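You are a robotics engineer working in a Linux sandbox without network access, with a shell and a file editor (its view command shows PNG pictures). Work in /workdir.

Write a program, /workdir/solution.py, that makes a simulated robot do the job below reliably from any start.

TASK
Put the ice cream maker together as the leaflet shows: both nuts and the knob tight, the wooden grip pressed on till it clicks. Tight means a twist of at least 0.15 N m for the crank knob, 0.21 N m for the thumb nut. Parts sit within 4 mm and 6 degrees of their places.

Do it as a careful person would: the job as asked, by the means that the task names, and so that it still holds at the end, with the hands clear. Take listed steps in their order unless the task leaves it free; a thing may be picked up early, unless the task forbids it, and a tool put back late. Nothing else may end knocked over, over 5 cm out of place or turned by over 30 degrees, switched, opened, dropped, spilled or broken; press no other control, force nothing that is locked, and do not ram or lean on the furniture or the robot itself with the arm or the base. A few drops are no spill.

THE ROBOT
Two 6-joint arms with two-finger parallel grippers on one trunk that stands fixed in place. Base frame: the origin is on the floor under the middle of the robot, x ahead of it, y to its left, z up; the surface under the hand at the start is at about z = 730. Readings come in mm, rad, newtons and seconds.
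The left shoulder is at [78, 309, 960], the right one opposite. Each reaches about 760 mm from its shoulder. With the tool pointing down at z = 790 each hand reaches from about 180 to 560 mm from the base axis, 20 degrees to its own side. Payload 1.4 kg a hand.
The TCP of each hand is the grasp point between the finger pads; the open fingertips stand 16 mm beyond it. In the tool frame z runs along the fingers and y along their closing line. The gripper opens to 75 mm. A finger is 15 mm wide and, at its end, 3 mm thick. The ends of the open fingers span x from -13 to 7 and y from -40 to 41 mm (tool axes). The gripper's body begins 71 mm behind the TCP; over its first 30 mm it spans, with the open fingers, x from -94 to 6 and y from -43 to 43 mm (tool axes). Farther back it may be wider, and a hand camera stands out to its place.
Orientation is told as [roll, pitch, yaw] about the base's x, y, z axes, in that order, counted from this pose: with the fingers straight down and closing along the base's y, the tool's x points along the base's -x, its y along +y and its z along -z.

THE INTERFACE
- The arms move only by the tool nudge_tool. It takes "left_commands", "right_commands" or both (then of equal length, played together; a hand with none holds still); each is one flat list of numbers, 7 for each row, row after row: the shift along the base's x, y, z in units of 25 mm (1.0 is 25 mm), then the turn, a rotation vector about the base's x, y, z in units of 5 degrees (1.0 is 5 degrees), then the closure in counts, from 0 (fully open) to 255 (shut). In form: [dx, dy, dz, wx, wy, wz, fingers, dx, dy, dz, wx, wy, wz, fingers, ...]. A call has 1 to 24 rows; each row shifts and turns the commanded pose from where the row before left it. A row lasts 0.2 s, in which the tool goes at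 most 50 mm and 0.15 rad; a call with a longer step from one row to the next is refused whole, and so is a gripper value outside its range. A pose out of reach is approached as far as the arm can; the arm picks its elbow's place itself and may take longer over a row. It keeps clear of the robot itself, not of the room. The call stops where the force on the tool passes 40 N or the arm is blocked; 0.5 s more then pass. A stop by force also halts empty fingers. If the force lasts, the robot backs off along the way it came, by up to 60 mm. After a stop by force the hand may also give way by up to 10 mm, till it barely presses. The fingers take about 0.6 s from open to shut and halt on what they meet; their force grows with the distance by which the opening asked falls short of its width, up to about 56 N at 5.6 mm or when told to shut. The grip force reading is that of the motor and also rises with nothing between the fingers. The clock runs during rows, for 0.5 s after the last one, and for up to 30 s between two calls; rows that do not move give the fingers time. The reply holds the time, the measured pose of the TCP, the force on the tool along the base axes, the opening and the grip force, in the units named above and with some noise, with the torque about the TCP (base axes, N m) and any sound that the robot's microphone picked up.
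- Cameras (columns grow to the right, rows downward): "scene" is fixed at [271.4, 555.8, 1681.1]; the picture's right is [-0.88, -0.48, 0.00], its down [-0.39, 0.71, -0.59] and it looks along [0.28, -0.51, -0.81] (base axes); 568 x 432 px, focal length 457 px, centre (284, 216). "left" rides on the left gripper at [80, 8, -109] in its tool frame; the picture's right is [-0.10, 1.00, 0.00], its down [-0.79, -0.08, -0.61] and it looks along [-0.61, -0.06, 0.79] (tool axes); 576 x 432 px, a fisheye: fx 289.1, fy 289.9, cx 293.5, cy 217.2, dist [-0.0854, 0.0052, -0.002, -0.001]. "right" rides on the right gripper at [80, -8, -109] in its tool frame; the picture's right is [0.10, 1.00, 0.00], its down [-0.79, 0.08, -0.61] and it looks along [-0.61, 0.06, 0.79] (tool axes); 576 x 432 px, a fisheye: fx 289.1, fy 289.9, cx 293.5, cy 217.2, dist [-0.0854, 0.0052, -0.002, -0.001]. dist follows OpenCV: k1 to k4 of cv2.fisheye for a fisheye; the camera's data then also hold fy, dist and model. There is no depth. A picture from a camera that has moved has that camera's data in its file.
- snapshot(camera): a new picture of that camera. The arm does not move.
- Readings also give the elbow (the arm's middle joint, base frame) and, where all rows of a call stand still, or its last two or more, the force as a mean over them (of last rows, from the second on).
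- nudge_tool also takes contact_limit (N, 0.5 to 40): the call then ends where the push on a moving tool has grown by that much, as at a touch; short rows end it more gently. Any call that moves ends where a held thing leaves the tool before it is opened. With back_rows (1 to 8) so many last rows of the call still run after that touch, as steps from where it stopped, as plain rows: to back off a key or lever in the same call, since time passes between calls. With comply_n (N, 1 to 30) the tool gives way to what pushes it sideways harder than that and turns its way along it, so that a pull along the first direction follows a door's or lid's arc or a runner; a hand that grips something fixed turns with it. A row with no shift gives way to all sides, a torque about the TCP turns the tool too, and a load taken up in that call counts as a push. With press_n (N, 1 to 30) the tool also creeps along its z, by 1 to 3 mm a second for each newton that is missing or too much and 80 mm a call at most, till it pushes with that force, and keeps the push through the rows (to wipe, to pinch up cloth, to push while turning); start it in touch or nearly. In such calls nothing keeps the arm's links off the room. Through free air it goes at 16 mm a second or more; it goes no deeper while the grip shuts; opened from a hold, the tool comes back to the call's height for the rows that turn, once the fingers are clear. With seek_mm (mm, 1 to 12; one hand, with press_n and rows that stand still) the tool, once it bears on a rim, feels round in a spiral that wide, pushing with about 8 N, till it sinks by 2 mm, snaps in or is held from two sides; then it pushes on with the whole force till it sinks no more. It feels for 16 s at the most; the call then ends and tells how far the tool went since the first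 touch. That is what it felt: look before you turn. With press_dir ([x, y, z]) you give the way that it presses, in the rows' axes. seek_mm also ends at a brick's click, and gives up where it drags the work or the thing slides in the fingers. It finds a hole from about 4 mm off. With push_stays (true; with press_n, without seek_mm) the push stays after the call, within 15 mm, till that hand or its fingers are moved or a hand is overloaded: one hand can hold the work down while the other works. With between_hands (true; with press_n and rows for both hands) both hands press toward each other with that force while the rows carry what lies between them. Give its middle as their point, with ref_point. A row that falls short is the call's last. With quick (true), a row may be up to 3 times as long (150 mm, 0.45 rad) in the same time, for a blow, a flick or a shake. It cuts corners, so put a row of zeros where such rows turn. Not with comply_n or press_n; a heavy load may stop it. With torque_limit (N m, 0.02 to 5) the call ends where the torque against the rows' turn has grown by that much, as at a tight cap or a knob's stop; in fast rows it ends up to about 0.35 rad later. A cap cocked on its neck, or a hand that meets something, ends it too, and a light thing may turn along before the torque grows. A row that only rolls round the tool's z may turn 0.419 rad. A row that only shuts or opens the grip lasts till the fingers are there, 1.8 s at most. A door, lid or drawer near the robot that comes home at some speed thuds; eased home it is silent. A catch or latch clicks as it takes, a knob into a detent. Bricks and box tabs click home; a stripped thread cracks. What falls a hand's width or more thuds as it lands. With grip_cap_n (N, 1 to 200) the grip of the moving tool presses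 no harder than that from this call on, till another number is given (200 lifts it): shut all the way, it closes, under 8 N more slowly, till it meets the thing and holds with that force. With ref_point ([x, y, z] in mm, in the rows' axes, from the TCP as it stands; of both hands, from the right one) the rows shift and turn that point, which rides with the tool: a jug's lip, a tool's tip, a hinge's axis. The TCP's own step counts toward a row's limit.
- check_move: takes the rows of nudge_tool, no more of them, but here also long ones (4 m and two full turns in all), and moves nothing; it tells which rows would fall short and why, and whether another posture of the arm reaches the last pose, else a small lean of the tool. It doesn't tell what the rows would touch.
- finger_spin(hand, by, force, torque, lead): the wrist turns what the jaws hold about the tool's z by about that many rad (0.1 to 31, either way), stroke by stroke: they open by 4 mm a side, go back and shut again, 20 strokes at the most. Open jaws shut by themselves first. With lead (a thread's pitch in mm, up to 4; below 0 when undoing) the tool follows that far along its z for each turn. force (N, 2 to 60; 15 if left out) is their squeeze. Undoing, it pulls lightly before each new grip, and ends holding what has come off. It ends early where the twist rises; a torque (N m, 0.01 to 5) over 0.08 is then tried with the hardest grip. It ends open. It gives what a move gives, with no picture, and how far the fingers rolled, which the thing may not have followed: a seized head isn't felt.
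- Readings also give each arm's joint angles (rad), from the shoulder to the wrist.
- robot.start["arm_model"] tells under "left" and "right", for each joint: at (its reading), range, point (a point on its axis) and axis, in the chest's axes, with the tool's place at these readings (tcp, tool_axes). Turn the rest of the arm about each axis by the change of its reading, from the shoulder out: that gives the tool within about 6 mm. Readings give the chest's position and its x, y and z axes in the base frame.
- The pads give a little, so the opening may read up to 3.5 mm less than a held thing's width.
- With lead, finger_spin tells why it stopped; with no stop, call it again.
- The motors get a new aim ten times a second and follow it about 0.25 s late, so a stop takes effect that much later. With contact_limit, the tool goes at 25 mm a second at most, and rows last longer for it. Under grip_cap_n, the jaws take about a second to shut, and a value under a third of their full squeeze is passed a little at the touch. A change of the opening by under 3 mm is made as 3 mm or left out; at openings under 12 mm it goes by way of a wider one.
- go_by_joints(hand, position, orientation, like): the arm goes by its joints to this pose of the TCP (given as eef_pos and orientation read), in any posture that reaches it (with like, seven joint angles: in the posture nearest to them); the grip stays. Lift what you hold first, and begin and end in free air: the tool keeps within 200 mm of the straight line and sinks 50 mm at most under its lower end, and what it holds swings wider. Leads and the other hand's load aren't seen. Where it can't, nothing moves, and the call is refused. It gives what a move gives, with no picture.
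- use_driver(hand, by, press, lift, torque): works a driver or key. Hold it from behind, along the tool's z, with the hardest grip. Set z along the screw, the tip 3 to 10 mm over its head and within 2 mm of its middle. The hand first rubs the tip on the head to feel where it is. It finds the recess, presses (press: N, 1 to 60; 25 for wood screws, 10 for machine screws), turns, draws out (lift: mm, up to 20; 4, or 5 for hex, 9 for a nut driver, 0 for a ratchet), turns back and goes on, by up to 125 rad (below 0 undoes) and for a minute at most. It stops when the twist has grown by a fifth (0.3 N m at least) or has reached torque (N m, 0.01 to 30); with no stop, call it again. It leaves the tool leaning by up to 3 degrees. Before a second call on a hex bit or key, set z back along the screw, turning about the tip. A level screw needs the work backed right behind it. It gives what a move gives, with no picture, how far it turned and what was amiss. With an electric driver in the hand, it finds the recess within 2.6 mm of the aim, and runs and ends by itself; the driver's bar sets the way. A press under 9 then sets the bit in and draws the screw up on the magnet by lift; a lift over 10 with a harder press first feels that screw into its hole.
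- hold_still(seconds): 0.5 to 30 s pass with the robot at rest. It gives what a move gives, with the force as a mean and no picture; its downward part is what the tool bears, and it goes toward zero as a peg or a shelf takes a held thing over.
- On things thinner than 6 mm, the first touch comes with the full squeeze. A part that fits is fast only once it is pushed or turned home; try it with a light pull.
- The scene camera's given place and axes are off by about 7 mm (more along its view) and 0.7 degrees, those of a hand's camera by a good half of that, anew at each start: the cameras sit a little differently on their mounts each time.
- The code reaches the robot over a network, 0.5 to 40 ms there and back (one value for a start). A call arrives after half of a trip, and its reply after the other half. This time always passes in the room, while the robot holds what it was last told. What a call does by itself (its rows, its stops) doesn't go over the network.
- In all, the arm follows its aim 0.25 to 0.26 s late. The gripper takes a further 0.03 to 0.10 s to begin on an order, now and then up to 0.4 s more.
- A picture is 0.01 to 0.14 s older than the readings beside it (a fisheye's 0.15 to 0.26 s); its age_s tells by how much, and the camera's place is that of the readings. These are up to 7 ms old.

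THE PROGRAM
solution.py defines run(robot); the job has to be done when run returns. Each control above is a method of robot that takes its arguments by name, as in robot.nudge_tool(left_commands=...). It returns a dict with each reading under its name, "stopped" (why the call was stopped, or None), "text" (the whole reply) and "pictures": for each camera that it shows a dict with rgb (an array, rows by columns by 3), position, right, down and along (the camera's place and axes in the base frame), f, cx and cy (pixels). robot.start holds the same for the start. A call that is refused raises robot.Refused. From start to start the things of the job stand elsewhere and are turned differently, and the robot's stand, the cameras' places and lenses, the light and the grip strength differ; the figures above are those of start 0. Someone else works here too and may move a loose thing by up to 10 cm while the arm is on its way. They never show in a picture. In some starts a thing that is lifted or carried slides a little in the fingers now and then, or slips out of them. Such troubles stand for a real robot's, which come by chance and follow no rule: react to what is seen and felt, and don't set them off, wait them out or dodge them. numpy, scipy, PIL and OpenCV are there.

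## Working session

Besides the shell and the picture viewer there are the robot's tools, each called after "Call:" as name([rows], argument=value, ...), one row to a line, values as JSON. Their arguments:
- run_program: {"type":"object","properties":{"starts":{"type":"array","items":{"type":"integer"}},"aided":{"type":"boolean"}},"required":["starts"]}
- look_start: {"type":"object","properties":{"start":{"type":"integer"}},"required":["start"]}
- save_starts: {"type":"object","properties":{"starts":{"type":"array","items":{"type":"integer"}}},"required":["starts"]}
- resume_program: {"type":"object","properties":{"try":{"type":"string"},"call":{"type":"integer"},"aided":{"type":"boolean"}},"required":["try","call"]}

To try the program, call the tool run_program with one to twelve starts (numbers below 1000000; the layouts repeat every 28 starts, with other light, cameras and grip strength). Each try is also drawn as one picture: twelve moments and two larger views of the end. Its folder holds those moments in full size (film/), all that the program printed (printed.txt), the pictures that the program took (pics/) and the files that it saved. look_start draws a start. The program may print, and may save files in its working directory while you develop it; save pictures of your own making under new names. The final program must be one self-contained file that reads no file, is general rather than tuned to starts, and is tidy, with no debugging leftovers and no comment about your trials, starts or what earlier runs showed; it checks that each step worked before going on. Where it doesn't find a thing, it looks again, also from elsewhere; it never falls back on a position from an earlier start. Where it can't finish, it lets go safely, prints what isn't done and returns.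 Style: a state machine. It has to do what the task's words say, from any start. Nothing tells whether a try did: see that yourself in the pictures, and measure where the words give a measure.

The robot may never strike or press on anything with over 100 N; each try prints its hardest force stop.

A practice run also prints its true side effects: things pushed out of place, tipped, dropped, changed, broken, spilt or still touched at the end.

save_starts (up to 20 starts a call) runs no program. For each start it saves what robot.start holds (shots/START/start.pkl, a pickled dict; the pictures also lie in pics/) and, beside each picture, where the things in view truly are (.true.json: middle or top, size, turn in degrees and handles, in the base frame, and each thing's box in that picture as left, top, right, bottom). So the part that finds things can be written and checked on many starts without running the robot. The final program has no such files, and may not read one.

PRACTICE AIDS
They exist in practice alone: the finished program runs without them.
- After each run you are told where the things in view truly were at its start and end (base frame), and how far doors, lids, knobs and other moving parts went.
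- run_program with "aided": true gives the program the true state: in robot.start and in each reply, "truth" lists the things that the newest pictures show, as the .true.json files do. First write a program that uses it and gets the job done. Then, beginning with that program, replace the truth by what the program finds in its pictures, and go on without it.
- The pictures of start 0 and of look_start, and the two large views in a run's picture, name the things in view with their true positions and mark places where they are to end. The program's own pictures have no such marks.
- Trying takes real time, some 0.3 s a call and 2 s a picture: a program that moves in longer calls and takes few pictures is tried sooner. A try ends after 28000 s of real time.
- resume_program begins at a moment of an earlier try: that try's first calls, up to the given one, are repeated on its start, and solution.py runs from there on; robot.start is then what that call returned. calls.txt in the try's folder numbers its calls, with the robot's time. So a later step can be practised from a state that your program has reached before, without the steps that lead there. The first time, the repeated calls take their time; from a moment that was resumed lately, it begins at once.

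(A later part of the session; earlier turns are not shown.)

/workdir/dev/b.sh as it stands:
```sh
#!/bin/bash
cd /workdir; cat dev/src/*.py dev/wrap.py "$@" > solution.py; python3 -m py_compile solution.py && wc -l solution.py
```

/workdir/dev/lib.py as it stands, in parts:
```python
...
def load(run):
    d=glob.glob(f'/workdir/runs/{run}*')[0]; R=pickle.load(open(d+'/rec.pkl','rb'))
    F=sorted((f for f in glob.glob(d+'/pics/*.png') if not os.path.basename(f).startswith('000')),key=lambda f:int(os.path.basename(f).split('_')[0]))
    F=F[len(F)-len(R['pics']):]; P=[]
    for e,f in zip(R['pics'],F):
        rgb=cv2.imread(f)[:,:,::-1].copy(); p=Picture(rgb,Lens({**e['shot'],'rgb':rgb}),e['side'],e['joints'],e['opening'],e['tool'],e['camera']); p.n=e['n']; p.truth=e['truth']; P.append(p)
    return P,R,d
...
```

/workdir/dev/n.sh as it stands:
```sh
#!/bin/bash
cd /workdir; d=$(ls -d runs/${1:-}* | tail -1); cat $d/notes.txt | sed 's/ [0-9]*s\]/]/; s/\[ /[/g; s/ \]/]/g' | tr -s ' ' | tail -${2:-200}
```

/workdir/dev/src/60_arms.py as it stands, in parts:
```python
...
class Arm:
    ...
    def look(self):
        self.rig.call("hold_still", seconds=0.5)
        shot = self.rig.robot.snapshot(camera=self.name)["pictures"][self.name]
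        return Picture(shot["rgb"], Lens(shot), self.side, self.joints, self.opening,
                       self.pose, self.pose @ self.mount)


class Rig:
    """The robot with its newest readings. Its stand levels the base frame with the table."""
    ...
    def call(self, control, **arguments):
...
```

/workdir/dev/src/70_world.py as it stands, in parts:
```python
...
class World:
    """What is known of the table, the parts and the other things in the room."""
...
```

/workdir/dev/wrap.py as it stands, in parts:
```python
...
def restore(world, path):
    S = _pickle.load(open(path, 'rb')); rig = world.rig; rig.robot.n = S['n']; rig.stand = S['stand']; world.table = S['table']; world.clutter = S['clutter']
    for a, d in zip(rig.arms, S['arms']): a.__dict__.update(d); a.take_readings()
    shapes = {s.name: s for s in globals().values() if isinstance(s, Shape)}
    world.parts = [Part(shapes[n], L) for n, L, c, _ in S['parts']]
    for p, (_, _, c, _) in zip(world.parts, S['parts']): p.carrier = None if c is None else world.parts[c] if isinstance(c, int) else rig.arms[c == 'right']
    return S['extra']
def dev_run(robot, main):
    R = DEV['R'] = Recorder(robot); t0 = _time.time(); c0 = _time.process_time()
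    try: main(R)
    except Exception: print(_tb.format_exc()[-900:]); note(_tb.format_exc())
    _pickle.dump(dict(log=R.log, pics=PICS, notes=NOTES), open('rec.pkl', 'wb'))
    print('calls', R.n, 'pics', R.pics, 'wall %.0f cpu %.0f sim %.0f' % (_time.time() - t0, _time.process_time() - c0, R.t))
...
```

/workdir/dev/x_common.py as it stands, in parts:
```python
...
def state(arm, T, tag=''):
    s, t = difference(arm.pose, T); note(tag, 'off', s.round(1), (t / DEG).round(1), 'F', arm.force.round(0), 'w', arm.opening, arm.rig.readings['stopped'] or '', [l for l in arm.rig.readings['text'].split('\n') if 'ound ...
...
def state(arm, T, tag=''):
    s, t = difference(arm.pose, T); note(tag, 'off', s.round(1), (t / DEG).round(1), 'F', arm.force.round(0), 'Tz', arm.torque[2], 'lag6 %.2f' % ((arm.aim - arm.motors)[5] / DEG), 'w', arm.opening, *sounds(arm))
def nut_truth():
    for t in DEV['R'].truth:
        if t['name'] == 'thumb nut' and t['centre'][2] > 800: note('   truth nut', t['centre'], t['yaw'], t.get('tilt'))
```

```bash
cd /workdir; cat dev/src/70_world.py dev/src/75_plans.py dev/src/80_skills.py
```

```text
# ------------------------------------------------------------------- world

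@dataclass(eq=False)
class Part:
    """A part and its pose in the frame of its carrier: a hand, another part or none."""
    shape: Shape
    local: np.ndarray
    carrier: object = None

    @property
    def pose(self):
        return self.local if self.carrier is None else self.carrier.pose @ self.local

    def put(self, T, carrier):
        self.carrier = carrier
        self.local = T if carrier is None else inverse(carrier.pose) @ T

    @property
    def skin(self):
        return apply(self.pose, self.shape.mesh.skin(4))


def balls(points, radius):
    return np.column_stack([points, np.full(len(points), radius)])


@lru_cache(None)
def hand_balls(opening):
    """The hand, its camera and its wrist as balls in the tool frame."""
    return np.vstack([balls(fingers(opening).skin(6), 4), balls(PALM.skin(14), 10),
                      [(80, 0, -112, 30), (45, 0, -110, 25), (15, 0, -100, 25), (-44, 0, -166, 48)]])


def arm_balls(arm, q, on_hand):
    """The arm at these angles as balls, with those that its hand bears."""
    T, points, _ = chain(arm.side, q)
    links = np.vstack([np.linspace(points[2], points[3], 5), points[3:5].mean(0)])
    links = apply(arm.rig.stand, np.vstack([apply(T, on_hand[:, :3]), links]))
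    return np.column_stack([links, np.r_[on_hand[:, 3], [48] * 6]])


SHELL = unit(np.array([way for way in itertools.product((-1.0, 0, 1), repeat=3) if any(way)]))


class Space:
    """The room that one arm has to move in, with its fingers and its load."""

    def __init__(self, arm, points, opening, load=None):
        self.arm, self.tree = arm, cKDTree(points, balanced_tree=False)
        self.on_hand = hand_balls(round(opening))
        if load is not None:
            self.on_hand = np.vstack([self.on_hand, balls(apply(load.local, load.shape.mesh.skin(9)), 4)])

    def clearance(self, q):
        """The gap to the nearest thing. Fingers and load may come down to the table."""
        body = arm_balls(self.arm, q, self.on_hand)
        gaps = body[:, 2] - TABLE
        gaps[(body[:, 3] < 5) & (gaps > 2)] += 20
        for chosen, reach in ((body[:, 3] <= 10, 42), (body[:, 3] > 10, 80)):
            distances = self.tree.query(body[chosen, :3], distance_upper_bound=reach)[0]
            gaps[chosen] = np.minimum(gaps[chosen], distances)
        return min((gaps - body[:, 3]).min(), 32)

    def station(self, choices):
        """Of these rows of tool poses, the one that suits the arm best: its cost and its index."""
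        ranked, best = [], (np.inf, None)
        for index, poses in enumerate(choices):
            angles = list(itertools.takewhile(lambda q: q is not None, (
                self.arm.angles_for(T, 2 * DEG) for T in poses)))
            if len(angles) == len(poses):
                tight = max(0, 1 - min(map(self.arm.leeway, angles)) / (14 * DEG))
                ranked.append((2 * tight ** 2 + 0.2 * angles[0][5] ** 2, index, angles))
        for cost, index, angles in sorted(ranked):
            if cost >= best[0]:
                break
            gap = min(map(self.clearance, angles))
            if gap > 0:
                best = min(best, (cost + 3 * max(0, 1 - gap / 15) ** 2, index))
        return best

    def is_free(self, a, b, margin, floor):
        count = int(abs(b - a) @ vec(500, 500, 450, 280, 200, 130) / 22) + 1
        between = b + np.random.default_rng(0).permutation(count)[:, None] / count * (a - b)
        return all(self.clearance(q) >= margin and self.lowest(q) > floor for q in between)

    def lowest(self, q):
        return apply(self.arm.pose_at(q), self.on_hand[:, :3])[:, 2].min()

    def path(self, goal):
        """Joint angles that lead to the goal by way of a pose above each end, clear of everything."""
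        arm, start, chance = self.arm, self.arm.joints, np.random.default_rng(1)
        margin = min(22, self.clearance(start) - 3, self.clearance(goal) - 3)
        floor = min(TABLE + 40, self.lowest(start) - 3, self.lowest(goal) - 3)
        top = max(arm.pose[2, 3], arm.pose_at(goal)[2, 3])

        def above(q, size):
            T = arm.pose_at(q)
            shift = chance.normal(0, 70 * size, 3) + 60 * size * unit(arm_base(arm.side) - T[:3, 3])
            shift[2] = max(0, (top - T[2, 3]) * chance.uniform(0, 2) + chance.uniform(-40, 120) * size)
            shift[2] = min(shift[2], top + 120 * size - T[2, 3]) * (size > 0)
            via = arm.angles_for(arm.within_reach(moved(T, shift)))
            return via if via is not None and self.is_free(q, via, margin, floor) else None

        firsts, lasts = [], []
        for size in np.linspace(0, 1, 150) ** 0.7:
            for end, vias, others in ((start, firsts, lasts), (goal, lasts, firsts)):
                via = above(end, size)
                if via is None:
                    continue
                vias.append(via)
                for other in others[:-7:-1] + others[:1]:
                    if self.is_free(via, other, margin, floor):
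                        return [via, other, goal] if vias is firsts else [other, via, goal]
        raise Setback(f"the {arm.name} arm finds no free way")


class World:
    """What is known of the table, the parts and the other things in the room."""

    def __init__(self, rig):
        self.rig, self.parts = rig, []
        self.table, self.clutter = None, np.zeros((0, 3))

    def part(self, shape):
        return next(part for part in self.parts if part.shape is shape)

    def load_of(self, arm):
        return next((part for part in self.parts if part.carrier is arm), None)

    def scenery(self, *but):
        return [(part.shape.mesh, part.pose) for part in self.parts if part not in but]

    def space(self, arm, opening, load=None, but=(), alone=False):
        """The room for this arm. Alone, it takes the other arm to have made way."""
        points = [part.skin for part in self.parts if part is not load and part not in but]
        points.append((self.clutter[:, None] + 35 * SHELL).reshape(-1, 3))
        for other in self.rig.arms:
            if other is not arm and not alone:
                body = arm_balls(other, other.joints, hand_balls(round(other.opening)))
                big = body[body[:, 3] > 10]
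                points += [body[:, :3], (big[:, None, :3] + big[:, None, 3:] * SHELL).reshape(-1, 3)]
        return Space(arm, np.vstack(points), opening, load)

    def on_table(self, points):
        """How far these points lie within the table's edge."""
        inside = TABLE_TOP.mesh.vertices.max(0) - abs(apply(inverse(self.table), points))
        return inside[..., :2].min(-1)

    def level(self, plane, pictures):
        """Changes the base frame so that this pose's plane becomes the table top."""
        change = upright((*plane[:2, 3], TABLE), yaw_of(plane)) @ inverse(plane)
        self.rig.stand = change @ self.rig.stand
        self.table, self.clutter = change @ self.table, apply(change, self.clutter)
        for picture in pictures:
            picture.tool, picture.camera = change @ picture.tool, change @ picture.camera
        for part in self.parts:
            part.local = change @ part.local

    def find_table(self, pictures):
        _, T = next(Overview(pictures, [], (-150, -900), (1400, 1100), 8).candidates(TABLE_TOP, 1))
        result = fit(TABLE_TOP.mesh, T, spread(6, 6, 1, 0.7), pictures)
        if result.support < 0.25:
            raise Setback("the table is not found")
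        self.table = result.pose
        self.level(self.table, pictures)

    def find_parts(self, shapes, pictures):
        """Adds a part for each of these shapes that the pictures show."""
        corners = apply(self.table, TABLE_TOP.mesh.vertices)[:, :2]
        overview = Overview(pictures, [], np.maximum(corners.min(0), (100, -750)), np.minimum(corners.max(0), (950, 850)))
        for shape in shapes:
            result = overview.find(shape, self.scenery(), spread(2.5, 2.5, 0.3, 4),
                                   [part.pose[:3, 3] for part in self.parts])
            if result:
                self.parts.append(Part(shape, result.pose))

    def level_on_parts(self, pictures):
        """Takes the plane that the parts stand on for the table top."""
        feet = np.array([(part.pose @ inverse(part.shape.rest))[:3, 3] for part in self.parts])
        middle = feet.mean(0)
        level, height = (feet - middle)[:, :2], (feet - middle)[:, 2]
        slope = np.linalg.solve(level.T @ level + 200 ** 2 * np.eye(2), level.T @ height)
        self.level(pose(middle, rot((slope[1], -slope[0], 0))), pictures)
        over = self.clutter[(self.clutter[:, 2] > TABLE + 15) & (length(self.clutter - middle) < 1200)]
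        self.clutter = over[cKDTree(np.vstack([part.skin for part in self.parts])).query(over)[0] > 25]


# ------------------------------------------------------------------- plans

FINGERTIP = FINGER_SECTIONS[0][0]


def pinch(point, depth, yaw, lean):
    """The tool's pose with its fingertips this far past the point."""
    return pose(point, tool_axes(yaw * DEG, lean * DEG)) @ pose((0, 0, depth - FINGERTIP))


@dataclass(eq=False)
class Handling:
    """How a shape is taken, and where it goes.

    The grasps are tool poses in the part's frame, the best first; they hold after
    each turn by grasp_period too. The seat is a place in the host's frame. The part
    goes down onto it by travel, and fits there after each turn by seat_period.
    """
    grasps: list
    grasp_period: float
    width: float
    force: float
    host: Shape
    seat: tuple
    seat_period: float
    travel: float
    lift: float = 45.0

    @property
    def opening(self):
        return min(self.width + 28, 75)


LEANS = (0, 10, 20, 30, 40)
HANDLING = {
    CAN: Handling([pinch((0, 49 * side, 131), 8, 0, lean) for lean in (20, 30, 10, 45, 0, 60) for side in (1, -1)],
                  0, 3, 60, TUB, (0, 0, 12), 0, 140),
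    DASHER: Handling([pinch((0, 0, 178), 10, 0, lean) for lean in (30, 20, 45, 60, 75)],
                     0, 13.6, 50, CAN, (0, 0, 4), 0, 141, lift=70),
    LID: Handling([pinch((0, 0, 21), 6, 0, lean) for lean in (20, 30, 10, 40, 0)],
                  0, 32, 40, CAN, (0, 0, 137), 0, 91),
    FRAME: Handling([pinch((0, 0, 18), 6, yaw, lean) for lean in (20, 10, 0, 30, 40) for yaw in (0, 18, -18, 36, -36)],
                    np.pi, 35.8, 55, TUB, (0, 0, 181), np.pi, 59),
    NUT: Handling([pinch((0, 0, 9.5), 6 - lean / 20, 0, lean) for lean in LEANS],
                  0, 27.7, 30, TUB, (STUD_X, 0, 189.4), 0, 11.6),
    BUSHING: Handling([pinch((0, 0, 6), 4 - lean / 20, 0, lean) for lean in (10, 20, 0, 30, 40)],
                      0, 30, 30, DASHER, (0, 0, 191.7), 0, 32.3),
    CRANK: Handling([pinch((0, 0, 7), 5 - lean / 20, yaw, lean) for lean in (10, 20, 0, 30, 40) for yaw in (0, 180)],
                    2 * np.pi, 22.9, 45, DASHER, (0, 0, 202.4), np.pi / 2, 21.6, lift=55),
    KNOB: Handling([pinch((0, 0, 8.5), 6.5 - lean / 20, 0, lean) for lean in LEANS],
                   0, 23.6, 30, DASHER, (0, 0, 213.4), 0, 10.6),
    GRIP: Handling([inverse(GRIP.rest) @ pinch((-4, 0, 12), 8 - abs(lean) / 20, yaw, lean)
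                    for lean in (0, -10, 15, 30, 40) for yaw in (0, 180)],
                   2 * np.pi, 22, 45, CRANK, (CRANK_PIN_X, 0, 8.7), 0, 26.8),
}


def turns(T, period):
    """The pose after each turn about its z by this period, or by small steps if that is 0."""
    return [T @ pose(rotation=rot_z(angle)) for angle in np.arange(0, 6.28, period or 15 * DEG)]


def table_stations(handling, tool):
    return [raised(tool, handling.lift), raised(tool, 4)]


def seat_stations(arm, handling, tool):
    return [raised(tool, handling.travel + 2), raised(tool, 4), arm.within_reach(raised(tool, handling.travel + 25))]


@dataclass
class Transfer:
    """An arm takes a part with the tool at pick, and lets go of it with the tool at drop."""
    cost: float
    arm: Arm
    pick: np.ndarray
    drop: np.ndarray


def picks_of(world, part, T):
    """For each arm and grasp that can take the part from this pose: cost, arm, grasp and tool pose."""
    handling, picks = HANDLING[part.shape], []
    for arm in world.rig.arms:
        space = world.space(arm, handling.opening, but=[part], alone=True)
        for rank, grasp in enumerate(handling.grasps):
            tools = [turned @ grasp for turned in turns(T, handling.grasp_period)]
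            cost, index = space.station([table_stations(handling, tool) for tool in tools])
            if index is not None:
                picks.append((cost + rank / len(handling.grasps), arm, grasp, tools[index]))
    return sorted(picks, key=lambda pick: pick[0])


def plan_fitting(world, part, T, seat):
    """The best transfer of the part from the pose T to its seat, or None."""
    handling, best = HANDLING[part.shape], None
    spaces = {arm: world.space(arm, handling.width + 10, but=[part], alone=True) for arm in world.rig.arms}
    for cost, arm, grasp, pick in picks_of(world, part, T):
        if best and cost >= best.cost:
            break
        if part.shape in (NUT, KNOB) and grasp is not handling.grasps[0]:
            continue
        tools = [turned @ grasp for turned in turns(seat, handling.seat_period)]
        more, index = spaces[arm].station([seat_stations(arm, handling, tool) for tool in tools])
        if index is not None and (not best or cost + more < best.cost):
            best = Transfer(cost + more, arm, pick, tools[index])
    return best


# ------------------------------------------------------------------ skills

def travel(world, arm, T):
    """Takes the hand through free air to this pose."""
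    load, goal = world.load_of(arm), arm.angles_for(T)
    if goal is None:
        raise Setback(f"a pose is out of the {arm.name} arm's reach")
    arm.swing(*world.space(arm, arm.opening, load).path(goal), speed=0.55 if load else 0.9)


def see(world, part, pictures, doubt):
    """Corrects the part's pose from the pictures. Tells whether they show it there."""
    result = fit(part.shape.mesh, part.pose, doubt, pictures, world.scenery(part))
    if result.support < 0.3:
        return False
    part.put(result.pose, part.carrier)
    return True


def see_in_hand(world, part, picture, size=1.0):
    pivot = part.carrier.pose @ pose((0, 0, 8))
    return see(world, part, [picture], play(part.pose, pivot, size * vec(1.2, 0.6, 1.2), size * vec(1, 1.5, 1)))


def levelled(T):
    return upright(T[:3, 3], yaw_of(T))


def take(world, arm, part, tool):
    handling, shape = HANDLING[part.shape], part.shape
    grasp = inverse(levelled(part.pose @ inverse(shape.rest))) @ tool
    arm.ask_width(75)
    travel(world, arm, raised(tool, handling.lift))
    arm.ask_width(75)
    if not see(world, part, [arm.look()], spread(3, 2, 0.3, 3 * bool(shape.period))):
        raise Setback(f"the {shape.name} is not where it was")
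    tool = levelled(part.pose @ inverse(shape.rest)) @ grasp
    arm.ask_width(handling.opening)
    arm.settle(raised(tool, handling.lift - 15), 2.5, 3)
    arm.settle(tool, 1.5, 4)
    arm.grip(0, handling.force)
    note('opening', arm.opening, 'off', inverse(tool)[:3, :3] @ (arm.pose - tool)[:3, 3])
    if abs(arm.opening - handling.width + 1) > 4:
        raise Setback(f"the fingers missed the {shape.name}")
    across = (inverse(arm.pose) @ part.pose @ inverse(part.pose) @ tool)[1, 3]
    part.put(moved(part.pose, -across * arm.pose[:3, 1]), arm)
    seen = see_in_hand(world, part, arm.look())
    arm.settle(raised(tool, handling.lift), 4, 2)
    seen = see_in_hand(world, part, arm.look())
    if not seen:
        raise Setback(f"the {shape.name} is not in the fingers")


def let_go(world, arm, part, carrier, lift):
    part.put(part.pose, carrier)
    arm.trim = np.zeros(6)
    arm.aim_now = None
    arm.grip(min(arm.opening + 14, 75))
    arm.settle(arm.within_reach(raised(arm.pose, lift)), 6, 1)
```

```bash
cd /workdir; cat dev/wrap.py dev/x_survey.py dev/x_common.py dev/x1.py dev/x2.py dev/lib.py
```

```text
# ======== dev wrapper ========
import pickle as _pickle, time as _time, traceback as _tb, os as _os
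np.set_printoptions(precision=2, suppress=True, linewidth=200)
class Recorder:
    def __init__(s, robot):
        s._r = robot; s.start = robot.start; s.Refused = robot.Refused; s.n = 0; s.log = []; s.truth = None; s.pics = 0; s.wall = 0; s.t = 0
    def __getattr__(s, name):
        def call(**kw):
            s.n += 1; t0 = _time.time()
            r = getattr(s._r, name)(**kw); s.wall += _time.time() - t0
            e = {k: v for k, v in r.items() if k != 'pictures'}; s.t = r.get('time', s.t)
            if name == 'snapshot':
                s.pics += 1; s.truth = r.get('truth')
                e['shot'] = {k: v for k, v in r['pictures'][kw['camera']].items() if k != 'rgb'}
            s.log.append((s.n, name, kw, e))
            return r
        return call
PICS = []; NOTES = []; DEV = {}
_look = Arm.look
def _parts(w):
    ix = lambda c: None if c is None else c.name if isinstance(c, Arm) else w.parts.index(c)
    return [(p.shape.name, p.local, ix(p.carrier), p.pose) for p in w.parts]
def _logged_look(self, *a, **k):
    p = _look(self, *a, **k); R = self.rig.robot
    p.n = R.n; p.truth = R.truth
    PICS.append(dict(n=R.n, k=R.pics, side=p.side, joints=p.joints, opening=p.opening, tool=p.tool, camera=p.camera, truth=R.truth, shot=R.log[-1][3]['shot'], parts=_parts(DEV['world']) if 'world' in DEV else [], fits=[]))
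    return p
Arm.look = _logged_look
_fit = fit
def fit(mesh, prior, doubt, pictures, scenery=()):
    r = _fit(mesh, prior, doubt, pictures, scenery)
    names = [s.name for s in globals().values() if isinstance(s, Shape) and s.mesh is mesh]
    if PICS and names and len(pictures) < 4: PICS[-1]['fits'].append((names[0], prior, r.pose, r.support, r.count))
    return r
def note(*a):
    R = DEV['R']; open('notes.txt', 'a').write(' '.join([f'[{R.n} {R.t:.0f}s]', *[f'{x:.2f}' if isinstance(x, (float, np.floating)) else str(x) for x in a]]) + '\n')
def checkpoint(world, tag, extra=None):
    rig = world.rig; R = rig.robot; rig.call('hold_still', seconds=0.5)
    S = dict(n=R.n, stand=rig.stand, table=world.table, clutter=world.clutter, parts=_parts(world), extra=extra,
             arms=[{k: v for k, v in a.__dict__.items() if k != 'rig'} for a in rig.arms])
    _pickle.dump(S, open(f'state_{R.n}.pkl', 'wb')); note('CHECKPOINT', tag)
def restore(world, path):
    S = _pickle.load(open(path, 'rb')); rig = world.rig; rig.robot.n = S['n']; rig.stand = S['stand']; world.table = S['table']; world.clutter = S['clutter']
    for a, d in zip(rig.arms, S['arms']): a.__dict__.update(d); a.take_readings()
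    shapes = {s.name: s for s in globals().values() if isinstance(s, Shape)}
    world.parts = [Part(shapes[n], L) for n, L, c, _ in S['parts']]
    for p, (_, _, c, _) in zip(world.parts, S['parts']): p.carrier = None if c is None else world.parts[c] if isinstance(c, int) else rig.arms[c == 'right']
    return S['extra']
def dev_run(robot, main):
    R = DEV['R'] = Recorder(robot); t0 = _time.time(); c0 = _time.process_time()
    try: main(R)
    except Exception: print(_tb.format_exc()[-900:]); note(_tb.format_exc())
    _pickle.dump(dict(log=R.log, pics=PICS, notes=NOTES), open('rec.pkl', 'wb'))
    print('calls', R.n, 'pics', R.pics, 'wall %.0f cpu %.0f sim %.0f' % (_time.time() - t0, _time.process_time() - c0, R.t))
_see = see
def see(world, part, pictures, doubt):
    T = part.pose; ok = _see(world, part, pictures, doubt); f = PICS[-1]['fits'][-1]; s, t = difference(f[2], T)
    note('see', part.shape.name, 'held' if isinstance(part.carrier, Arm) else '', '%.2f' % f[3], f[4], s.round(1), (t / DEG).round(1)); return ok
TRUE = {'wooden tub': 100.5, 'cream can': 72.5, 'dasher': 112, 'can lid': 14, 'top frame': 14, 'thumb nut': 7, 'white bushing': 4.5, 'crank': 18, 'crank knob': 9.5, 'wooden grip': 26}
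def truth_rel(names=None):
    tr = DEV['R'].truth or []; tub = [t for t in tr if t['name'] == 'wooden tub']
    if not tub: return note('no tub in truth')
    T = upright((*tub[0]['centre'][:2], 730), tub[0]['yaw'] * DEG)
    for t in tr:
        c = apply(inverse(T), t['centre'])
        if t['name'] in TRUE and t['name'] != 'wooden tub' and length(c[:2]) < 130 and (not names or t['name'] in names):
            note('   truth', t['name'], (c - (0, 0, TRUE[t['name']])).round(1), 'yaw', round(t['yaw'] - tub[0]['yaw'], 1), 'tilt', t.get('tilt'), 'tub', tub[0]['centre'][:2])
def mine_rel(world, part):
    T = inverse(world.part(TUB).pose) @ part.pose; c = apply(T, (35 * (part.shape is CRANK), 0, part.shape.mesh.vertices[:, 2].max() / 2)) - (0, 0, part.shape.mesh.vertices[:, 2].max() / 2)
    note('   mine ', part.shape.name, c.round(1), 'yaw', round(yaw_of(T) / DEG, 1), 'tilt', round(tilt_of(T) / DEG, 1))
PARK = vec(-40, -20, 106, 69, 90, 0) * DEG
SURVEY = DEG * np.array([(-30, 12, 75, 78, 74, 28), (-38, 15, 77, 74, 60, 50), (-43, -40, 111, 74, 68, 56), (16, -11, 99, 81, 78, 29), (20, 7, 82, 80, 93, 23),
 (29, 28, 43, 81, 100, -11), (49, -33, 102, 79, 115, -38), (49, -12, 113, 49, 136, -41), (4, 8, 89, 69, 126, -61), (-24, 22, 55, 77, 99, -75)])
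def do_survey(world):
    rig = world.rig; P = []
    for a in rig.arms: a.swing(PARK)
    for a in rig.arms:
        for q in SURVEY:
            a.swing(q); P.append(a.look())
        a.swing(PARK)
    cal, world.clutter = calibrate(P)
    for a in rig.arms: a.offsets, a.mount = cal[a.side]
    world.find_table(P)
    world.find_parts([TUB, CAN, DASHER, LID, FRAME, NUT, NUT, BUSHING, CRANK, KNOB, GRIP], P)
    world.level_on_parts(P)
    note([(p.shape.name, *p.pose[:3, 3].round().astype(int).tolist()) for p in world.parts], len(world.clutter))
def seat_of(world, part):
    h = HANDLING[part.shape]; return levelled(world.part(h.host).pose @ pose(h.seat))
def tool_for(world, arm, part, seat, like):
    """tool pose that puts the held part on the seat, with the yaw nearest to like"""
    h = HANDLING[part.shape]; T = like @ part.local; a = yaw_of(T) - yaw_of(seat)
    a -= wrap(a, h.seat_period) if h.seat_period else 0
    return seat @ pose(rotation=rot_z(a)) @ inverse(part.local)
def fetch(world, part, seat):
    for k in range(3):
        t = plan_fitting(world, part, part.pose, seat); arm = t.arm; h = HANDLING[part.shape]; T0 = part.pose
        note('plan', part.shape.name, arm.name, t.cost, 'lean', 180 - tilt_of(t.drop) / DEG)
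        try: take(world, arm, part, t.pick); break
        except Setback as e:
            note('SETBACK', e); part.put(T0, None); arm.ask_width(75); arm.trim = np.zeros(6); arm.settle(raised(t.pick, 90), 5, 1)
            p = arm.look(); r = Overview([p], [], T0[:2, 3] - 130, T0[:2, 3] + 130).find(part.shape, [], spread(3, 2, 0.3, 4))
            if r is None: r = fit(part.shape.mesh, T0, spread(8, 2, 0.3, 4), [p]); note('no overview')
            part.put(r.pose, None)
    travel(world, arm, arm.within_reach(raised(tool_for(world, arm, part, seat, t.drop), h.travel + 25)))
    return arm, t.drop
def look_seat(world, arm, part, size=1.0):
    p = arm.look(); see_in_hand(world, part, p, 0.5)
    see(world, world.part(TUB), [p], size * size * spread(2.5, 2, 0.4, 0.5)); return p
def state(arm, T, tag=''):
    s, t = difference(arm.pose, T); note(tag, 'off', s.round(1), (t / DEG).round(1), 'F', arm.force.round(0), 'w', arm.opening, arm.rig.readings['stopped'] or '', [l for l in arm.rig.readings['text'].split('\n') if 'ound' in l or 'heard' in l])
def set_in_tub(world, shape, z):
    p = world.part(shape); tub = world.part(TUB); p.put(upright(apply(tub.pose, (0, 0, z)), yaw_of(p.pose)), tub)
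def see_shaft(world, p, size=1.0):
    d = world.part(DASHER); see(world, d, [p], size * size * spread(0.3, 0.3, 0.7, 2))
def shaft_seat(world, part):
    h = HANDLING[part.shape]; d = world.part(DASHER); S = seat_of(world, part); top = apply(d.pose, (0, 0, 215)); S[:2, 3] = top[:2]; return S
def roll_path(T, axis_point, a0, a1, dz=0.0, step=0.13):
    n = int(abs(a1 - a0) / step) + 1; C = pose(axis_point)
    return [raised(C @ pose(rotation=rot_z(a0 + (a1 - a0) * k / n)) @ inverse(C) @ T, dz * k / n) for k in range(1, n + 1)]
def sounds(arm):
    return [l for l in arm.rig.readings['text'].split('\n') if l.split(':')[0] not in arm.rig.readings and 'joints allow' not in l]
def state(arm, T, tag=''):
    s, t = difference(arm.pose, T); note(tag, 'off', s.round(1), (t / DEG).round(1), 'F', arm.force.round(0), 'Tz', arm.torque[2], 'lag6 %.2f' % ((arm.aim - arm.motors)[5] / DEG), 'w', arm.opening, *sounds(arm))
def nut_truth():
    for t in DEV['R'].truth:
        if t['name'] == 'thumb nut' and t['centre'][2] > 800: note('   truth nut', t['centre'], t['yaw'], t.get('tilt'))
def main(robot):
    world = DEV['world'] = World(Rig(robot)); do_survey(world); checkpoint(world, 'survey')
def run(robot): dev_run(robot, main)
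def push_along(arm, poses, force, speed=1.0, **kw):
    aims = arm.aims_along(*poses)
    for k, q in enumerate(aims):
        aims[k] = q + jacobian(arm.side, q, forward(arm.side, q)[:3, 3])[:3].T @ vec(0, 0, -force) / STIFFNESS
    return arm.send(arm.paced(aims, speed), **kw)
def main(robot):
    world = DEV['world'] = World(Rig(robot)); drop = restore(world, '/workdir/runs/021_start1/state_269.pkl')
    arm = world.rig.arms[0]; part = world.parts[6]; tub = world.part(TUB); C = part.pose[:3, 3]; T0 = arm.pose
    az = bearing(C - arm_base(1)); at = lambda a, z: pose((C[0], C[1], z), tool_axes(az + a * DEG))
    now = wrap(yaw_of(T0) + np.pi - az) / DEG; z = T0[2, 3]; note('roll', now)
    for k in range(5):
        for a0, a1 in ((now, (now - 95) / 2), ((now - 95) / 2, -95)):
            push_along(arm, [at(a, z) for a in np.linspace(a0, a1, 12)[1:]], 3); state(arm, at(a1, T0[2, 3]), f'stroke {k}'); z = arm.pose[2, 3]
        arm.glide(at(-95, z)); arm.look(); nut_truth()
        arm.grip(38); arm.glide(*[at(a, z) for a in np.linspace(-95, 95, 20)[1:]], speed=1); state(arm, at(95, z), 'back'); now = 95
        arm.look(); nut_truth(); arm.grip(0, 30)
def run(robot): dev_run(robot, main)
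"""dev helpers: loads the final-code modules and adds drawing / parameter fitting"""
import pickle,glob,sys,time,json,os
import numpy as np
for _f in sorted(glob.glob('/workdir/dev/src/*.py')): exec(compile(open(_f).read(),_f,'exec'))
np.set_printoptions(precision=2,suppress=True,linewidth=220)
SIDE={'left':1,'right':-1}
def montage(ims,cols):
    h=max(i.shape[0] for i in ims); w=max(i.shape[1] for i in ims)
    rows=(len(ims)+cols-1)//cols
    M=np.zeros((rows*h,cols*w,3),np.uint8)
    for k,i in enumerate(ims): M[k//cols*h:k//cols*h+i.shape[0],k%cols*w:k%cols*w+i.shape[1]]=i
    return M
def draw(pic,items,scenery=(),size=420,centre=None,half=None,gamma=0.7,fingers=True,label='',step=1,cols=None):
    tr=[]
    for mesh,T in items:
        oth=[(m,t) for m,t in items if m is not mesh or t is not T]
        tr.append(Trace(mesh,T,pic,[*scenery,*oth,*(pic.hand(mesh) if fingers else [])],1500).pixels)
    P=np.vstack(tr) if tr else np.zeros((0,2))
    if centre is None:
        if len(P)==0: centre,half=vec(288,216),288
        else: centre=(P.min(0)+P.max(0))/2; half=half or (P.max(0)-P.min(0)).max()/2*1.15+8
    s=size/(2*half); A=np.array([[s,0,size/2-s*centre[0]],[0,s,size/2-s*centre[1]]])
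    im=cv2.warpAffine((255*(pic.rgb[:,:,::-1]/255)**gamma).astype(np.uint8),A,(size,size),flags=cv2.INTER_CUBIC)
    for k,p in enumerate(tr):
        for u in (p@A[:,:2].T+A[:,2])[::step]: cv2.circle(im,tuple((u*16).round().astype(int)),12,(cols or [(255,0,255),(255,255,0),(0,255,255),(255,80,0)])[k%len(cols or 'abcd')],-1,cv2.LINE_AA,4)
    cv2.putText(im,label,(3,14),0,0.45,(0,255,255),1)
    return im
def show(ims,cols=4,name='a'): cv2.imwrite(f'/workdir/v/{name}.png',montage(ims,cols))
def fitparams(build,P,sig,obs,poses,doubts,reaches=(5,4,3,2.5,2,2,2),scen=None,picdoubt=None):
    """build(P,k)->Mesh for observation k; obs: list of (picture, pose index); poses fitted too"""
    names=list(sig); P=dict(P); P0=dict(P); n=len(names); pri=list(poses); poses=list(poses); m=len(poses)
    for reach in reaches:
        cache={}; Js=[];PL=[];ST=[]
        for k,(pic,g) in enumerate(obs):
            key=round(pic.opening) if build.__code__.co_argcount>1 else 0
            if key not in cache:
                b=(lambda p:build(p,pic)) if build.__code__.co_argcount>1 else build
                M=b(P); cache[key]=M,np.array([(b({**P,a:P[a]+0.01}).vertices-M.vertices)/0.01 for a in names])
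            M,dV=cache[key]; T=poses[g]
            t=Trace(M,T,pic,(scen(k,poses) if scen else pic.hand()),900)
            if len(t.pixels)<4: continue
            X=apply(inverse(T),t.points); a,b=M.vertices[M.edges[:,0]],M.vertices[M.edges[:,1]]
            u=np.clip(((X[:,None]-a)*(b-a)).sum(-1)/((b-a)**2).sum(-1),0,1); e=length(a+u[...,None]*(b-a)-X[:,None]).argmin(1); u=u[np.arange(len(e)),e][:,None]
            D=(dV[:,M.edges[e,0]]*(1-u)+dV[:,M.edges[e,1]]*u)@T[:3,:3].T
            J=np.zeros((len(X),n+6*m)); J[:,:n]=np.einsum('pni,ni->np',D,t.rates[:,:3]); J[:,n+6*g:n+6*g+6]=t.rates
            pl,st=t.peaks(reach); Js.append(J);PL.append(pl);ST.append(st)
        J,pl,st=map(np.vstack,(Js,PL,ST)); import scipy.linalg as sl
        K=sl.block_diag(np.diag([1/sig[a]**2 for a in names]),*[np.linalg.inv(d) for d in doubts])
        gone=np.r_[[P[a]-P0[a] for a in names],np.concatenate([np.concatenate(difference(a,b)) for a,b in zip(poses,pri)])]; x=np.zeros(len(K)); r=np.arange(len(J))
        for w in np.geomspace(reach/2,max(reach/4,0.6),6):
            lk=st*np.exp(-0.5*((pl-(J@x)[:,None])/w)**2); b=lk.argmax(1); W=J.T*lk[r,b]; H=K+W@J; x=np.linalg.solve(H,W@pl[r,b]-K@gone)
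        for i,a in enumerate(names): P[a]+=x[i]
        poses=[moved(T,x[n+6*g:][:3],x[n+6*g:][3:6]) for g,T in enumerate(poses)]
    sd=np.sqrt(np.diag(np.linalg.inv(H)))
    print('support %.2f'%lk.max(1).mean(),' '.join(f'{a}={P[a]:.2f}({sd[i]:.2f})' for i,a in enumerate(names)))
    return P,poses
def old_dataset(run,cache=True):
    f=f'/workdir/runs/{run}/cal.pkl'
    L=[l for l in pickle.load(open(f'/workdir/runs/{run}/log.pkl','rb')) if l['hand']!='scene' and l['tag']!='hand']
    P=[]; truth={}
    for l in L:
        h=l['hand']; s=SIDE[h]; R=l['read']
        q=inverse_kinematics(s,pose(R[h+'_eef_pos'],Rotation.from_euler('xyz',R[h+'_orientation']).as_matrix()@FINGERS_DOWN))
        q=(q+np.delete(R[h+'_joint angles'],2))/2
        qc=inverse_kinematics(s,pose(*l['cmd'][h])) if 'cmd' in l else None
        q=q+sag(s,q,(q-qc) if qc is not None else np.zeros(6)); T=forward(s,q)
        P.append(Picture(l['pic']['rgb'],Lens(l['pic']),s,q,R[h+'_gripper_width'],T,T@nominal_mount(s))); P[-1].tag=l['tag']
        for t in l['truth'] or []: truth.setdefault((t['name'],tuple(np.round(np.array(t['centre'])/30))),t)
    if cache and os.path.exists(f): res,C=pickle.load(open(f,'rb'))
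    else:
        res=calibrate(P); C=[(p.tool,p.camera) for p in P]; pickle.dump((res,C),open(f,'wb'))
    for p,(a,b) in zip(P,C): p.tool,p.camera=a,b
    return P,list(truth.values()),res
def load(run):
    d=glob.glob(f'/workdir/runs/{run}*')[0]; R=pickle.load(open(d+'/rec.pkl','rb'))
    F=sorted((f for f in glob.glob(d+'/pics/*.png') if not os.path.basename(f).startswith('000')),key=lambda f:int(os.path.basename(f).split('_')[0]))
    F=F[len(F)-len(R['pics']):]; P=[]
    for e,f in zip(R['pics'],F):
        rgb=cv2.imread(f)[:,:,::-1].copy(); p=Picture(rgb,Lens({**e['shot'],'rgb':rgb}),e['side'],e['joints'],e['opening'],e['tool'],e['camera']); p.n=e['n']; p.truth=e['truth']; P.append(p)
    return P,R,d
def survey(run,cache=True):
    P,R,d=load(run); P=P[:20]; f=d+'/cal.pkl'; truth={}
    for p in P:
        for t in p.truth or []: truth.setdefault((t['name'],tuple(t['centre'])),t)
    if cache and os.path.exists(f): res,C=pickle.load(open(f,'rb'))
    else:
        res=calibrate(P); C=[(p.tool,p.camera) for p in P]; pickle.dump((res,C),open(f,'wb'))
    for p,(a,b) in zip(P,C): p.tool,p.camera=a,b
    return P,list(truth.values()),res
def tpose(t):
    T=upright((*t['centre'][:2],TABLE),t['yaw']*DEG); return T
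def planeview(pic,T,origin,ux,uy,rx,ry,res,grid=10,gamma=0.7):
    xs=np.arange(rx[0],rx[1],res); ys=np.arange(ry[1],ry[0],-res)
    X=vec(*origin)+xs[None,:,None]*vec(*ux)+ys[:,None,None]*vec(*uy)
    im=cv2.remap((255*(pic.rgb[:,:,::-1]/255)**gamma).astype(np.uint8),pic.project(apply(T,X)).astype(np.float32),None,cv2.INTER_CUBIC)
    for x in range(int(np.ceil(rx[0]/grid)*grid),int(rx[1]),grid):
        u=int((x-rx[0])/res); cv2.putText(im,str(x),(u-8,10),0,0.3,(0,0,255),1)
        for y in range(int(np.ceil(ry[0]/grid)*grid),int(ry[1]),grid): cv2.circle(im,(u,int((ry[1]-y)/res)),1,(255,0,255),-1)
    for y in range(int(np.ceil(ry[0]/grid)*grid),int(ry[1]),grid): cv2.putText(im,str(y),(0,int((ry[1]-y)/res)+3),0,0.3,(0,0,255),1)
    return im
def sideview(pic,T,at,rx,rz,res,grid=10):
    e=apply(inverse(T),pic.eye)-vec(*at); u=unit(np.cross(UP,e)); return planeview(pic,T,at,u,UP,rx,rz,res,grid)
_BUSH=Mesh(lathe((15,0),(15,9),(7,9),(7,0),hollow=True))
def to_truth(P,truth):
    """moves the pictures of a dataset into the truth's frame (yaw and shift from bushing and can)"""
    A=[];B=[]
    for t in truth:
        m={'cream can':Mesh(lathe((50,0),(50,140),(48.5,140),(48.5,2))),'white bushing':_BUSH}.get(t['name'])
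        if m is None: continue
        T=tpose(t); c=vec(*t['centre']); pics=sorted([p for p in P if p.sees(c[None],p.hand())[0]],key=lambda p:length(p.eye-c))[:12]
        r=max((fit(m,moved(T,(dx,dy,-4)),spread(6,4),pics) for dx in (-12,0,12) for dy in (-14,0,14)),key=lambda r:r.support)
        A.append(r.pose[:3,3]); B.append(T[:3,3])
        if m is _BUSH: k=len(A)-1
    a=wrap(bearing(B[1]-B[0])-bearing(A[1]-A[0])); G=pose(B[k]-rot_z(a)@A[k],rot_z(a))
    return G
def in_truth(run):
    P,truth,res=survey(run) if run[:3]>'011' else old_dataset(run); f=glob.glob(f'/workdir/runs/{run}')[0]+'/G.pkl'
    if not os.path.exists(f): pickle.dump(to_truth(P,truth),open(f,'wb'))
    G=pickle.load(open(f,'rb'))
    for p in P: p.tool,p.camera=G@p.tool,G@p.camera
    return P,truth,G
class _Rb:
    Refused=RuntimeError
    def __init__(s,start): s.start=start; s.n=0
def world_at(run,n):
    d=glob.glob(f'/workdir/runs/{run}*')[0]; R=pickle.load(open(d+'/rec.pkl','rb'))
    e=[l[3] for l in R['log'] if l[0]<=n and 'left_eef_pos' in l[3]][-1]
    w=World(Rig(_Rb(e))); g=dict(globals()); src=open('/workdir/dev/wrap.py').read(); g['_pickle']=pickle
    exec(src[src.index('def restore'):src.index('def dev_run')],g); g['restore'](w,f'{d}/state_{n}.pkl'); return w
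SH={s.name:s for s in list(globals().values()) if isinstance(s,Shape)}
def pic_at(run,n):
    P,R,d=load(run); k=[i for i,p in enumerate(P) if p.n>=n][0]; p=P[k]; p.e=R['pics'][k]; return p
def shot(run,n,names=None,over=True,**kw):
    """picture n with the fits made in it (or the believed poses of the named parts)"""
    p=pic_at(run,n); F={f[0]:f[2] for f in p.e['fits']}
    items=[(SH[a].mesh,T) for a,T in F.items() if not names or a in names]+[(SH[a].mesh,T) for a,_,_,T in p.e['parts'] if names and a in names and a not in F]
    if 'at' in kw:
        nm,pt=kw.pop('at'); T=F.get(nm,[T for a,_,_,T in p.e['parts'] if a==nm][0]); kw['centre']=p.project(apply(T,pt))
    return draw(p,items if over else [],label=f'{n}',**kw)
def replay(run,side='left',aim0=None):
    """motor angles, aims (by summing the rows), wrench for each call"""
    d=glob.glob(f'/workdir/runs/{run}*')[0]; R=pickle.load(open(d+'/rec.pkl','rb')); out=[]; s=SIDE[side]; C=None if aim0 is None else forward(s,aim0)
    for n,name,kw,e in R['log']:
        if 'left_eef_pos' not in e: continue
        a=Rig(_Rb(e)).arms[side=='right']
        if name=='nudge_tool' and side+'_commands' in kw and C is not None:
            for r in np.reshape(kw[side+'_commands'],(-1,7)): C=moved(C,r[:3]*25,r[3:6]*5*DEG)
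        if C is None or e['stopped'] or 'press_n' in kw: C=forward(s,a.motors)
        out.append((n,name,a.motors,inverse_kinematics(s,C),np.r_[a.force,a.torque],e))
    return out
```

```bash
cd /workdir; dev/n.sh 021; echo; dev/n.sh 022 30; ls runs/022_start1; tail -20 runs/021_start1/calls.txt | cut -c1-200; python3 - <<'E'
import json
print(json.dumps(json.load(open('/workdir/shots/1/pics/000_scene.true.json'))['things'])[:3000])
E
```

```text
[233] see tub 0.77 106 [-1.2 -0.7 -0.] [0. 0. -0.1]
[233] see top frame 0.74 422 [0.6 -0.7 -0.2] [0.2 0.1 0.2]
[233] mine top frame [-0.2 -0.9 181.5] yaw 0.20 tilt 0.20
[233] truth top frame [ 0. 1. 181.] yaw 180.00 tilt 0 tub [386.0, 239.0]
[234] CHECKPOINT frame
[234] plan thumb nut left 2.60 lean 0.00
[237] see thumb nut 0.73 104 [-2. 0.8 1.6] [-0. -0. 0.]
[240] opening 26.70 off [-0.28 -0.61 1.79]
[242] see thumb nut held 0.62 111 [-0.1 1. 1.1] [-0.7 -0.4 -0.]
[245] see thumb nut held 0.63 108 [-0.1 0.1 0.1] [0. 0. 0.]
[249] see thumb nut held 0.59 108 [0.1 -0. -0.1] [0. 0.1 -0.]
[249] see tub 0.76 179 [0.7 1. -0.5] [-0.1 0. 0.]
[249] mine thumb nut [-110.5 0.4 229.1] yaw -75.20 tilt 4.20
[249] truth thumb nut [110.1 0.2 229.] yaw -26.00 tilt 4 tub [386.0, 239.0]
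[253] see thumb nut held 0.59 108 [-0. -0. -0.] [-0. 0.1 -0.]
[253] see tub 0.73 180 [0.5 -0.6 -0.2] [0. -0.1 -0.7]
[253] mine thumb nut [-108.5 -2.6 213.3] yaw -74.40 tilt 1.70
[253] truth thumb nut [108.1 1.2 213.] yaw -26.00 tilt 1 tub [386.0, 239.0]
[261] off [-1.2 0.5 11.7] [0.2 0.2 -0.] F [2. -0. 0.] Tz 0.00 lag6 -0.14 w 26.40
[262] CHECKPOINT nut over stud
[263] 10 off [-1.1 0.1 10.9] [0.2 0.2 -0.2] F [1. -1. 0.] Tz -0.05 lag6 0.00 w 26.40
[264] 7 off [-0.3 1. 10.6] [0. 0.2 0.1] F [1. -2. 4.] Tz 0.01 lag6 -0.03 w 26.40
[265] 4 off [-0.9 0.2 10.9] [-0.2 -0.1 0.] F [2. -1. 3.] Tz 0.00 lag6 -0.13 w 26.40
[266] 0 off [-0.9 0.8 10.2] [-0.3 -0.2 0.1] F [2. -2. 9.] Tz -0.01 lag6 -0.18 w 26.40
[268] see thumb nut held 0.66 108 [0. -0.1 0.1] [-0.1 -0. -0.]
[268] see tub 0.77 174 [-0.4 -0.3 -0.6] [-0.1 0.2 0.8]
[268] mine thumb nut [-107.2 2.6 201.2] yaw -75.10 tilt 0.30
[268] truth thumb nut [107. -1.7 201.] yaw -26.00 tilt 0 tub [386.0, 239.0]
[268] q [29.72 35.64 67.4 78.48 89.29 -14.41]
[269] CHECKPOINT nut on stud

[269] roll -15.41
[270] stroke 0 off [1.3 2.3 0.4] [-0.1 -0.3 0.2] F [-1. 1. 2.] Tz 0.05 lag6 -0.31 w 26.40
[271] stroke 0 off [3. 2. 0.6] [-0.3 -0.4 0.6] F [1. -1. 2.] Tz 0.00 lag6 -0.61 w 26.40
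[274] truth nut [391.0, 134.0, 938.0] 166.00 0
[277] back off [-1.7 -1.3 3.1] [-0.3 0.4 -0.7] F [2. -2. 0.] Tz -0.04 lag6 0.63 w 38.40
[281] stroke 1 off [2.6 5.7 -3.2] [0.9 -0. 0.3] F [0. 1. -0.] Tz 0.04 lag6 -0.14 w 0.00
[282] stroke 1 off [9.1 -0.2 -5.2] [-0.8 -1.6 0.3] F [3. -1. 1.] Tz 0.05 lag6 -0.20 w 0.00
[288] back off [-1.3 0.2 2.2] [0.1 0.1 -0.4] F [4. -2. -0.] Tz 0.01 lag6 0.39 w 38.10
[292] stroke 2 off [-5.8 -1.2 -4.7] [-0.5 1.5 1.] F [-2. 1. 0.] Tz 0.06 lag6 -1.26 w 7.10
[293] stroke 2 off [0.7 -2.5 -9.2] [-0.3 0.5 76.3] F [0. -1. -1.] Tz 0.01 lag6 0.00 w 0.00
[300] back off [-1.1 0.6 2.] [0.1 -0.2 -0.4] F [2. -1. 1.] Tz -0.02 lag6 0.38 w 38.10
[304] stroke 3 off [-3.3 -2.7 -8.1] [-0.7 0.7 0.1] F [0. -1. 2.] Tz 0.01 lag6 -0.61 w 6.80
[305] stroke 3 off [1.7 -1.7 -9.] [-0.7 0.6 76.3] F [1. -1. -0.] Tz 0.02 lag6 0.00 w 0.00
[312] back off [0.4 1.1 2.7] [0.1 -0.2 -0.4] F [2. -1. 1.] Tz -0.02 lag6 0.63 w 38.10
[316] stroke 4 off [1. 0.9 -9.3] [-0.2 0.3 23.8] F [1. -1. 2.] Tz 0.05 lag6 0.00 w 0.00
[317] stroke 4 off [0.4 2.8 -9.3] [-0.1 0.3 0.5] F [1. -1. 1.] Tz 0.01 lag6 -0.45 w 0.00
[323] back off [-1.3 0.2 2.7] [0.2 -0.2 -0.3] F [3. -1. 1.] Tz -0.02 lag6 0.23 w 38.10
calls.txt
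film
film.png
notes.txt
pics
printed.txt
rec.pkl
solution.py
250 316.6 s nudge_tool
251 317.8 s nudge_tool
252 318.8 s hold_still
253 318.8 s snapshot
254 320.3 s nudge_tool
255 321.4 s nudge_tool
256 322.5 s nudge_tool
257 323.6 s nudge_tool
258 324.8 s nudge_tool
259 325.9 s nudge_tool
260 327.0 s nudge_tool
261 328.1 s nudge_tool
262 329.1 s hold_still
263 330.3 s nudge_tool
264 331.4 s nudge_tool
265 332.5 s nudge_tool
266 333.7 s nudge_tool
267 334.7 s hold_still
268 334.7 s snapshot
269 335.8 s hold_still
[{"name": "wooden tub", "centre": [386.0, 239.0, 830.0], "size": [248.0, 187.0, 201.0], "yaw": -88.0, "tilt": 0, "foot_top_z": [730.0, 931.0], "box": [202, 149, 279, 255]}, {"name": "cream can", "centre": [428.0, 446.0, 802.0], "size": [100.0, 100.0, 145.0], "yaw": 165.0, "tilt": 0, "foot_top_z": [730.0, 875.0], "box": [204, 128, 240, 177]}, {"name": "dasher", "centre": [706.0, 438.0, 842.0], "size": [89.0, 89.0, 224.0], "yaw": -7.0, "tilt": 0, "foot_top_z": [730.0, 954.0], "box": [298, 87, 327, 158]}, {"name": "can lid", "centre": [394.0, 655.0, 744.0], "size": [108.0, 108.0, 28.0], "yaw": -6.0, "tilt": 0, "foot_top_z": [730.0, 758.0], "box": [172, 126, 206, 152]}, {"name": "top frame", "centre": [541.0, -122.0, 744.0], "size": [248.0, 36.0, 28.0], "yaw": 87.0, "tilt": 0, "foot_top_z": [730.0, 758.0], "box": [337, 266, 405, 355]}, {"name": "white bushing", "centre": [368.0, -225.0, 734.0], "size": [30.0, 30.0, 9.0], "yaw": -146.0, "tilt": 0, "foot_top_z": [730.0, 739.0], "box": [321, 370, 335, 385]}, {"name": "crank", "centre": [403.0, -30.0, 748.0], "size": [94.0, 24.0, 36.0], "yaw": 123.0, "tilt": 0, "foot_top_z": [730.0, 766.0], "box": [280, 288, 318, 315]}, {"name": "thumb nut", "centre": [631.0, 299.0, 737.0], "size": [28.0, 28.0, 14.0], "yaw": 93.0, "tilt":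 0, "foot_top_z": [730.0, 744.0], "box": [308, 179, 318, 188]}, {"name": "thumb nut", "centre": [330.0, -37.0, 737.0], "size": [28.0, 28.0, 14.0], "yaw": -127.0, "tilt": 0, "foot_top_z": [730.0, 744.0], "box": [267, 310, 279, 323]}, {"name": "crank knob", "centre": [331.0, -170.0, 739.0], "size": [24.0, 24.0, 19.0], "yaw": -72.0, "tilt": 0, "foot_top_z": [730.0, 749.0], "box": [295, 356, 306, 370]}, {"name": "wooden grip", "centre": [474.0, -43.0, 742.0], "size": [26.0, 26.0, 52.0], "yaw": -89.0, "tilt": 87, "foot_top_z": [728.0, 757.0], "box": [319, 283, 337, 304]}]
```

View /workdir/start0/pics/000_scene.png

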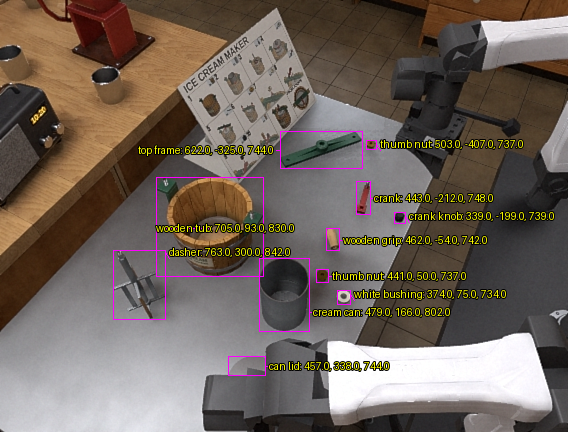

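```bash
cd /workdir; cat > dev/x3.py <<'E'
def main(robot):
    world = DEV['world'] = World(Rig(robot)); restore(world, '/workdir/runs/021_start1/state_262.pkl')
    arm = world.rig.arms[0]; part = world.parts[6]; T0 = arm.pose; rig = world.rig
    rig.call('nudge_tool', left_commands=[0,0,0,0,0,0,arm.closure]*3, press_n=10, seek_mm=4); state(arm, T0, 'seek')
    arm.look(); nut_truth()
    for k in range(3):
        rig.call('finger_spin', hand='left', by=6.28, force=20, lead=1.25, torque=0.25); state(arm, T0, 'spin')
        arm.look(); nut_truth()
def run(robot): dev_run(robot, main)
E
dev/b.sh dev/x_common.py dev/x3.py
```

```text
1466 solution.py
```

Call:
resume_program(try="021_start1", call=262, aided=true)

```text
start 1: the program ran to its end; ended at 503 s after 12 calls; force stops 0; side effects: none; picture: runs/023_start1/film.png
truly, at the start (base frame, mm): wooden tub middle [386.0, 239.0, 830.0], turned -88.0 degrees; cream can middle [428.0, 446.0, 802.0], turned 165.0 degrees; dasher middle [706.0, 438.0, 842.0], turned -7.0 degrees; can lid middle [394.0, 655.0, 744.0], turned -6.0 degrees; top frame middle [541.0, -122.0, 744.0], turned 87.0 degrees; white bushing middle [368.0, -225.0, 734.0], turned -146.0 degrees; crank middle [403.0, -30.0, 748.0], turned 123.0 degrees; thumb nut middle [631.0, 299.0, 737.0], turned 93.0 degrees; thumb nut middle [330.0, -37.0, 737.0], turned -127.0 degrees; crank knob middle [331.0, -170.0, 739.0], turned -72.0 degrees; wooden grip middle [474.0, -43.0, 742.0], turned -89.0 degrees
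truly, at the end (base frame, mm): wooden tub middle [404.0, 245.0, 830.0], turned -103.0 degrees; cream can middle [405.0, 244.0, 814.0], turned 137.0 degrees; dasher middle [405.0, 244.0, 858.0], turned -40.0 degrees; can lid middle [405.0, 244.0, 893.0], turned -62.0 degrees; top frame middle [404.0, 244.0, 925.0], turned 78.0 degrees; white bushing middle [368.0, -225.0, 734.0], turned -146.0 degrees; crank middle [403.0, -30.0, 748.0], turned 123.0 degrees; thumb nut middle [631.0, 299.0, 737.0], turned 93.0 degrees; thumb nut middle [381.0, 149.0, 932.0], turned 166.0 degrees; crank knob middle [331.0, -170.0, 739.0], turned -72.0 degrees; wooden grip middle [474.0, -43.0, 742.0], turned -89.0 degrees
truly, parts that move: radio volume knob turns from 0 (shut) to 270 (open) degrees: 0 at the start, 0 to 0 on the way, 0 at the end; radio tuning knob turns from 0 (shut) to 270 (open) degrees: 0 at the start, 0 to 0 on the way, 0 at the end
calls 274 pics 4 wall 236 cpu 0 sim 503
```

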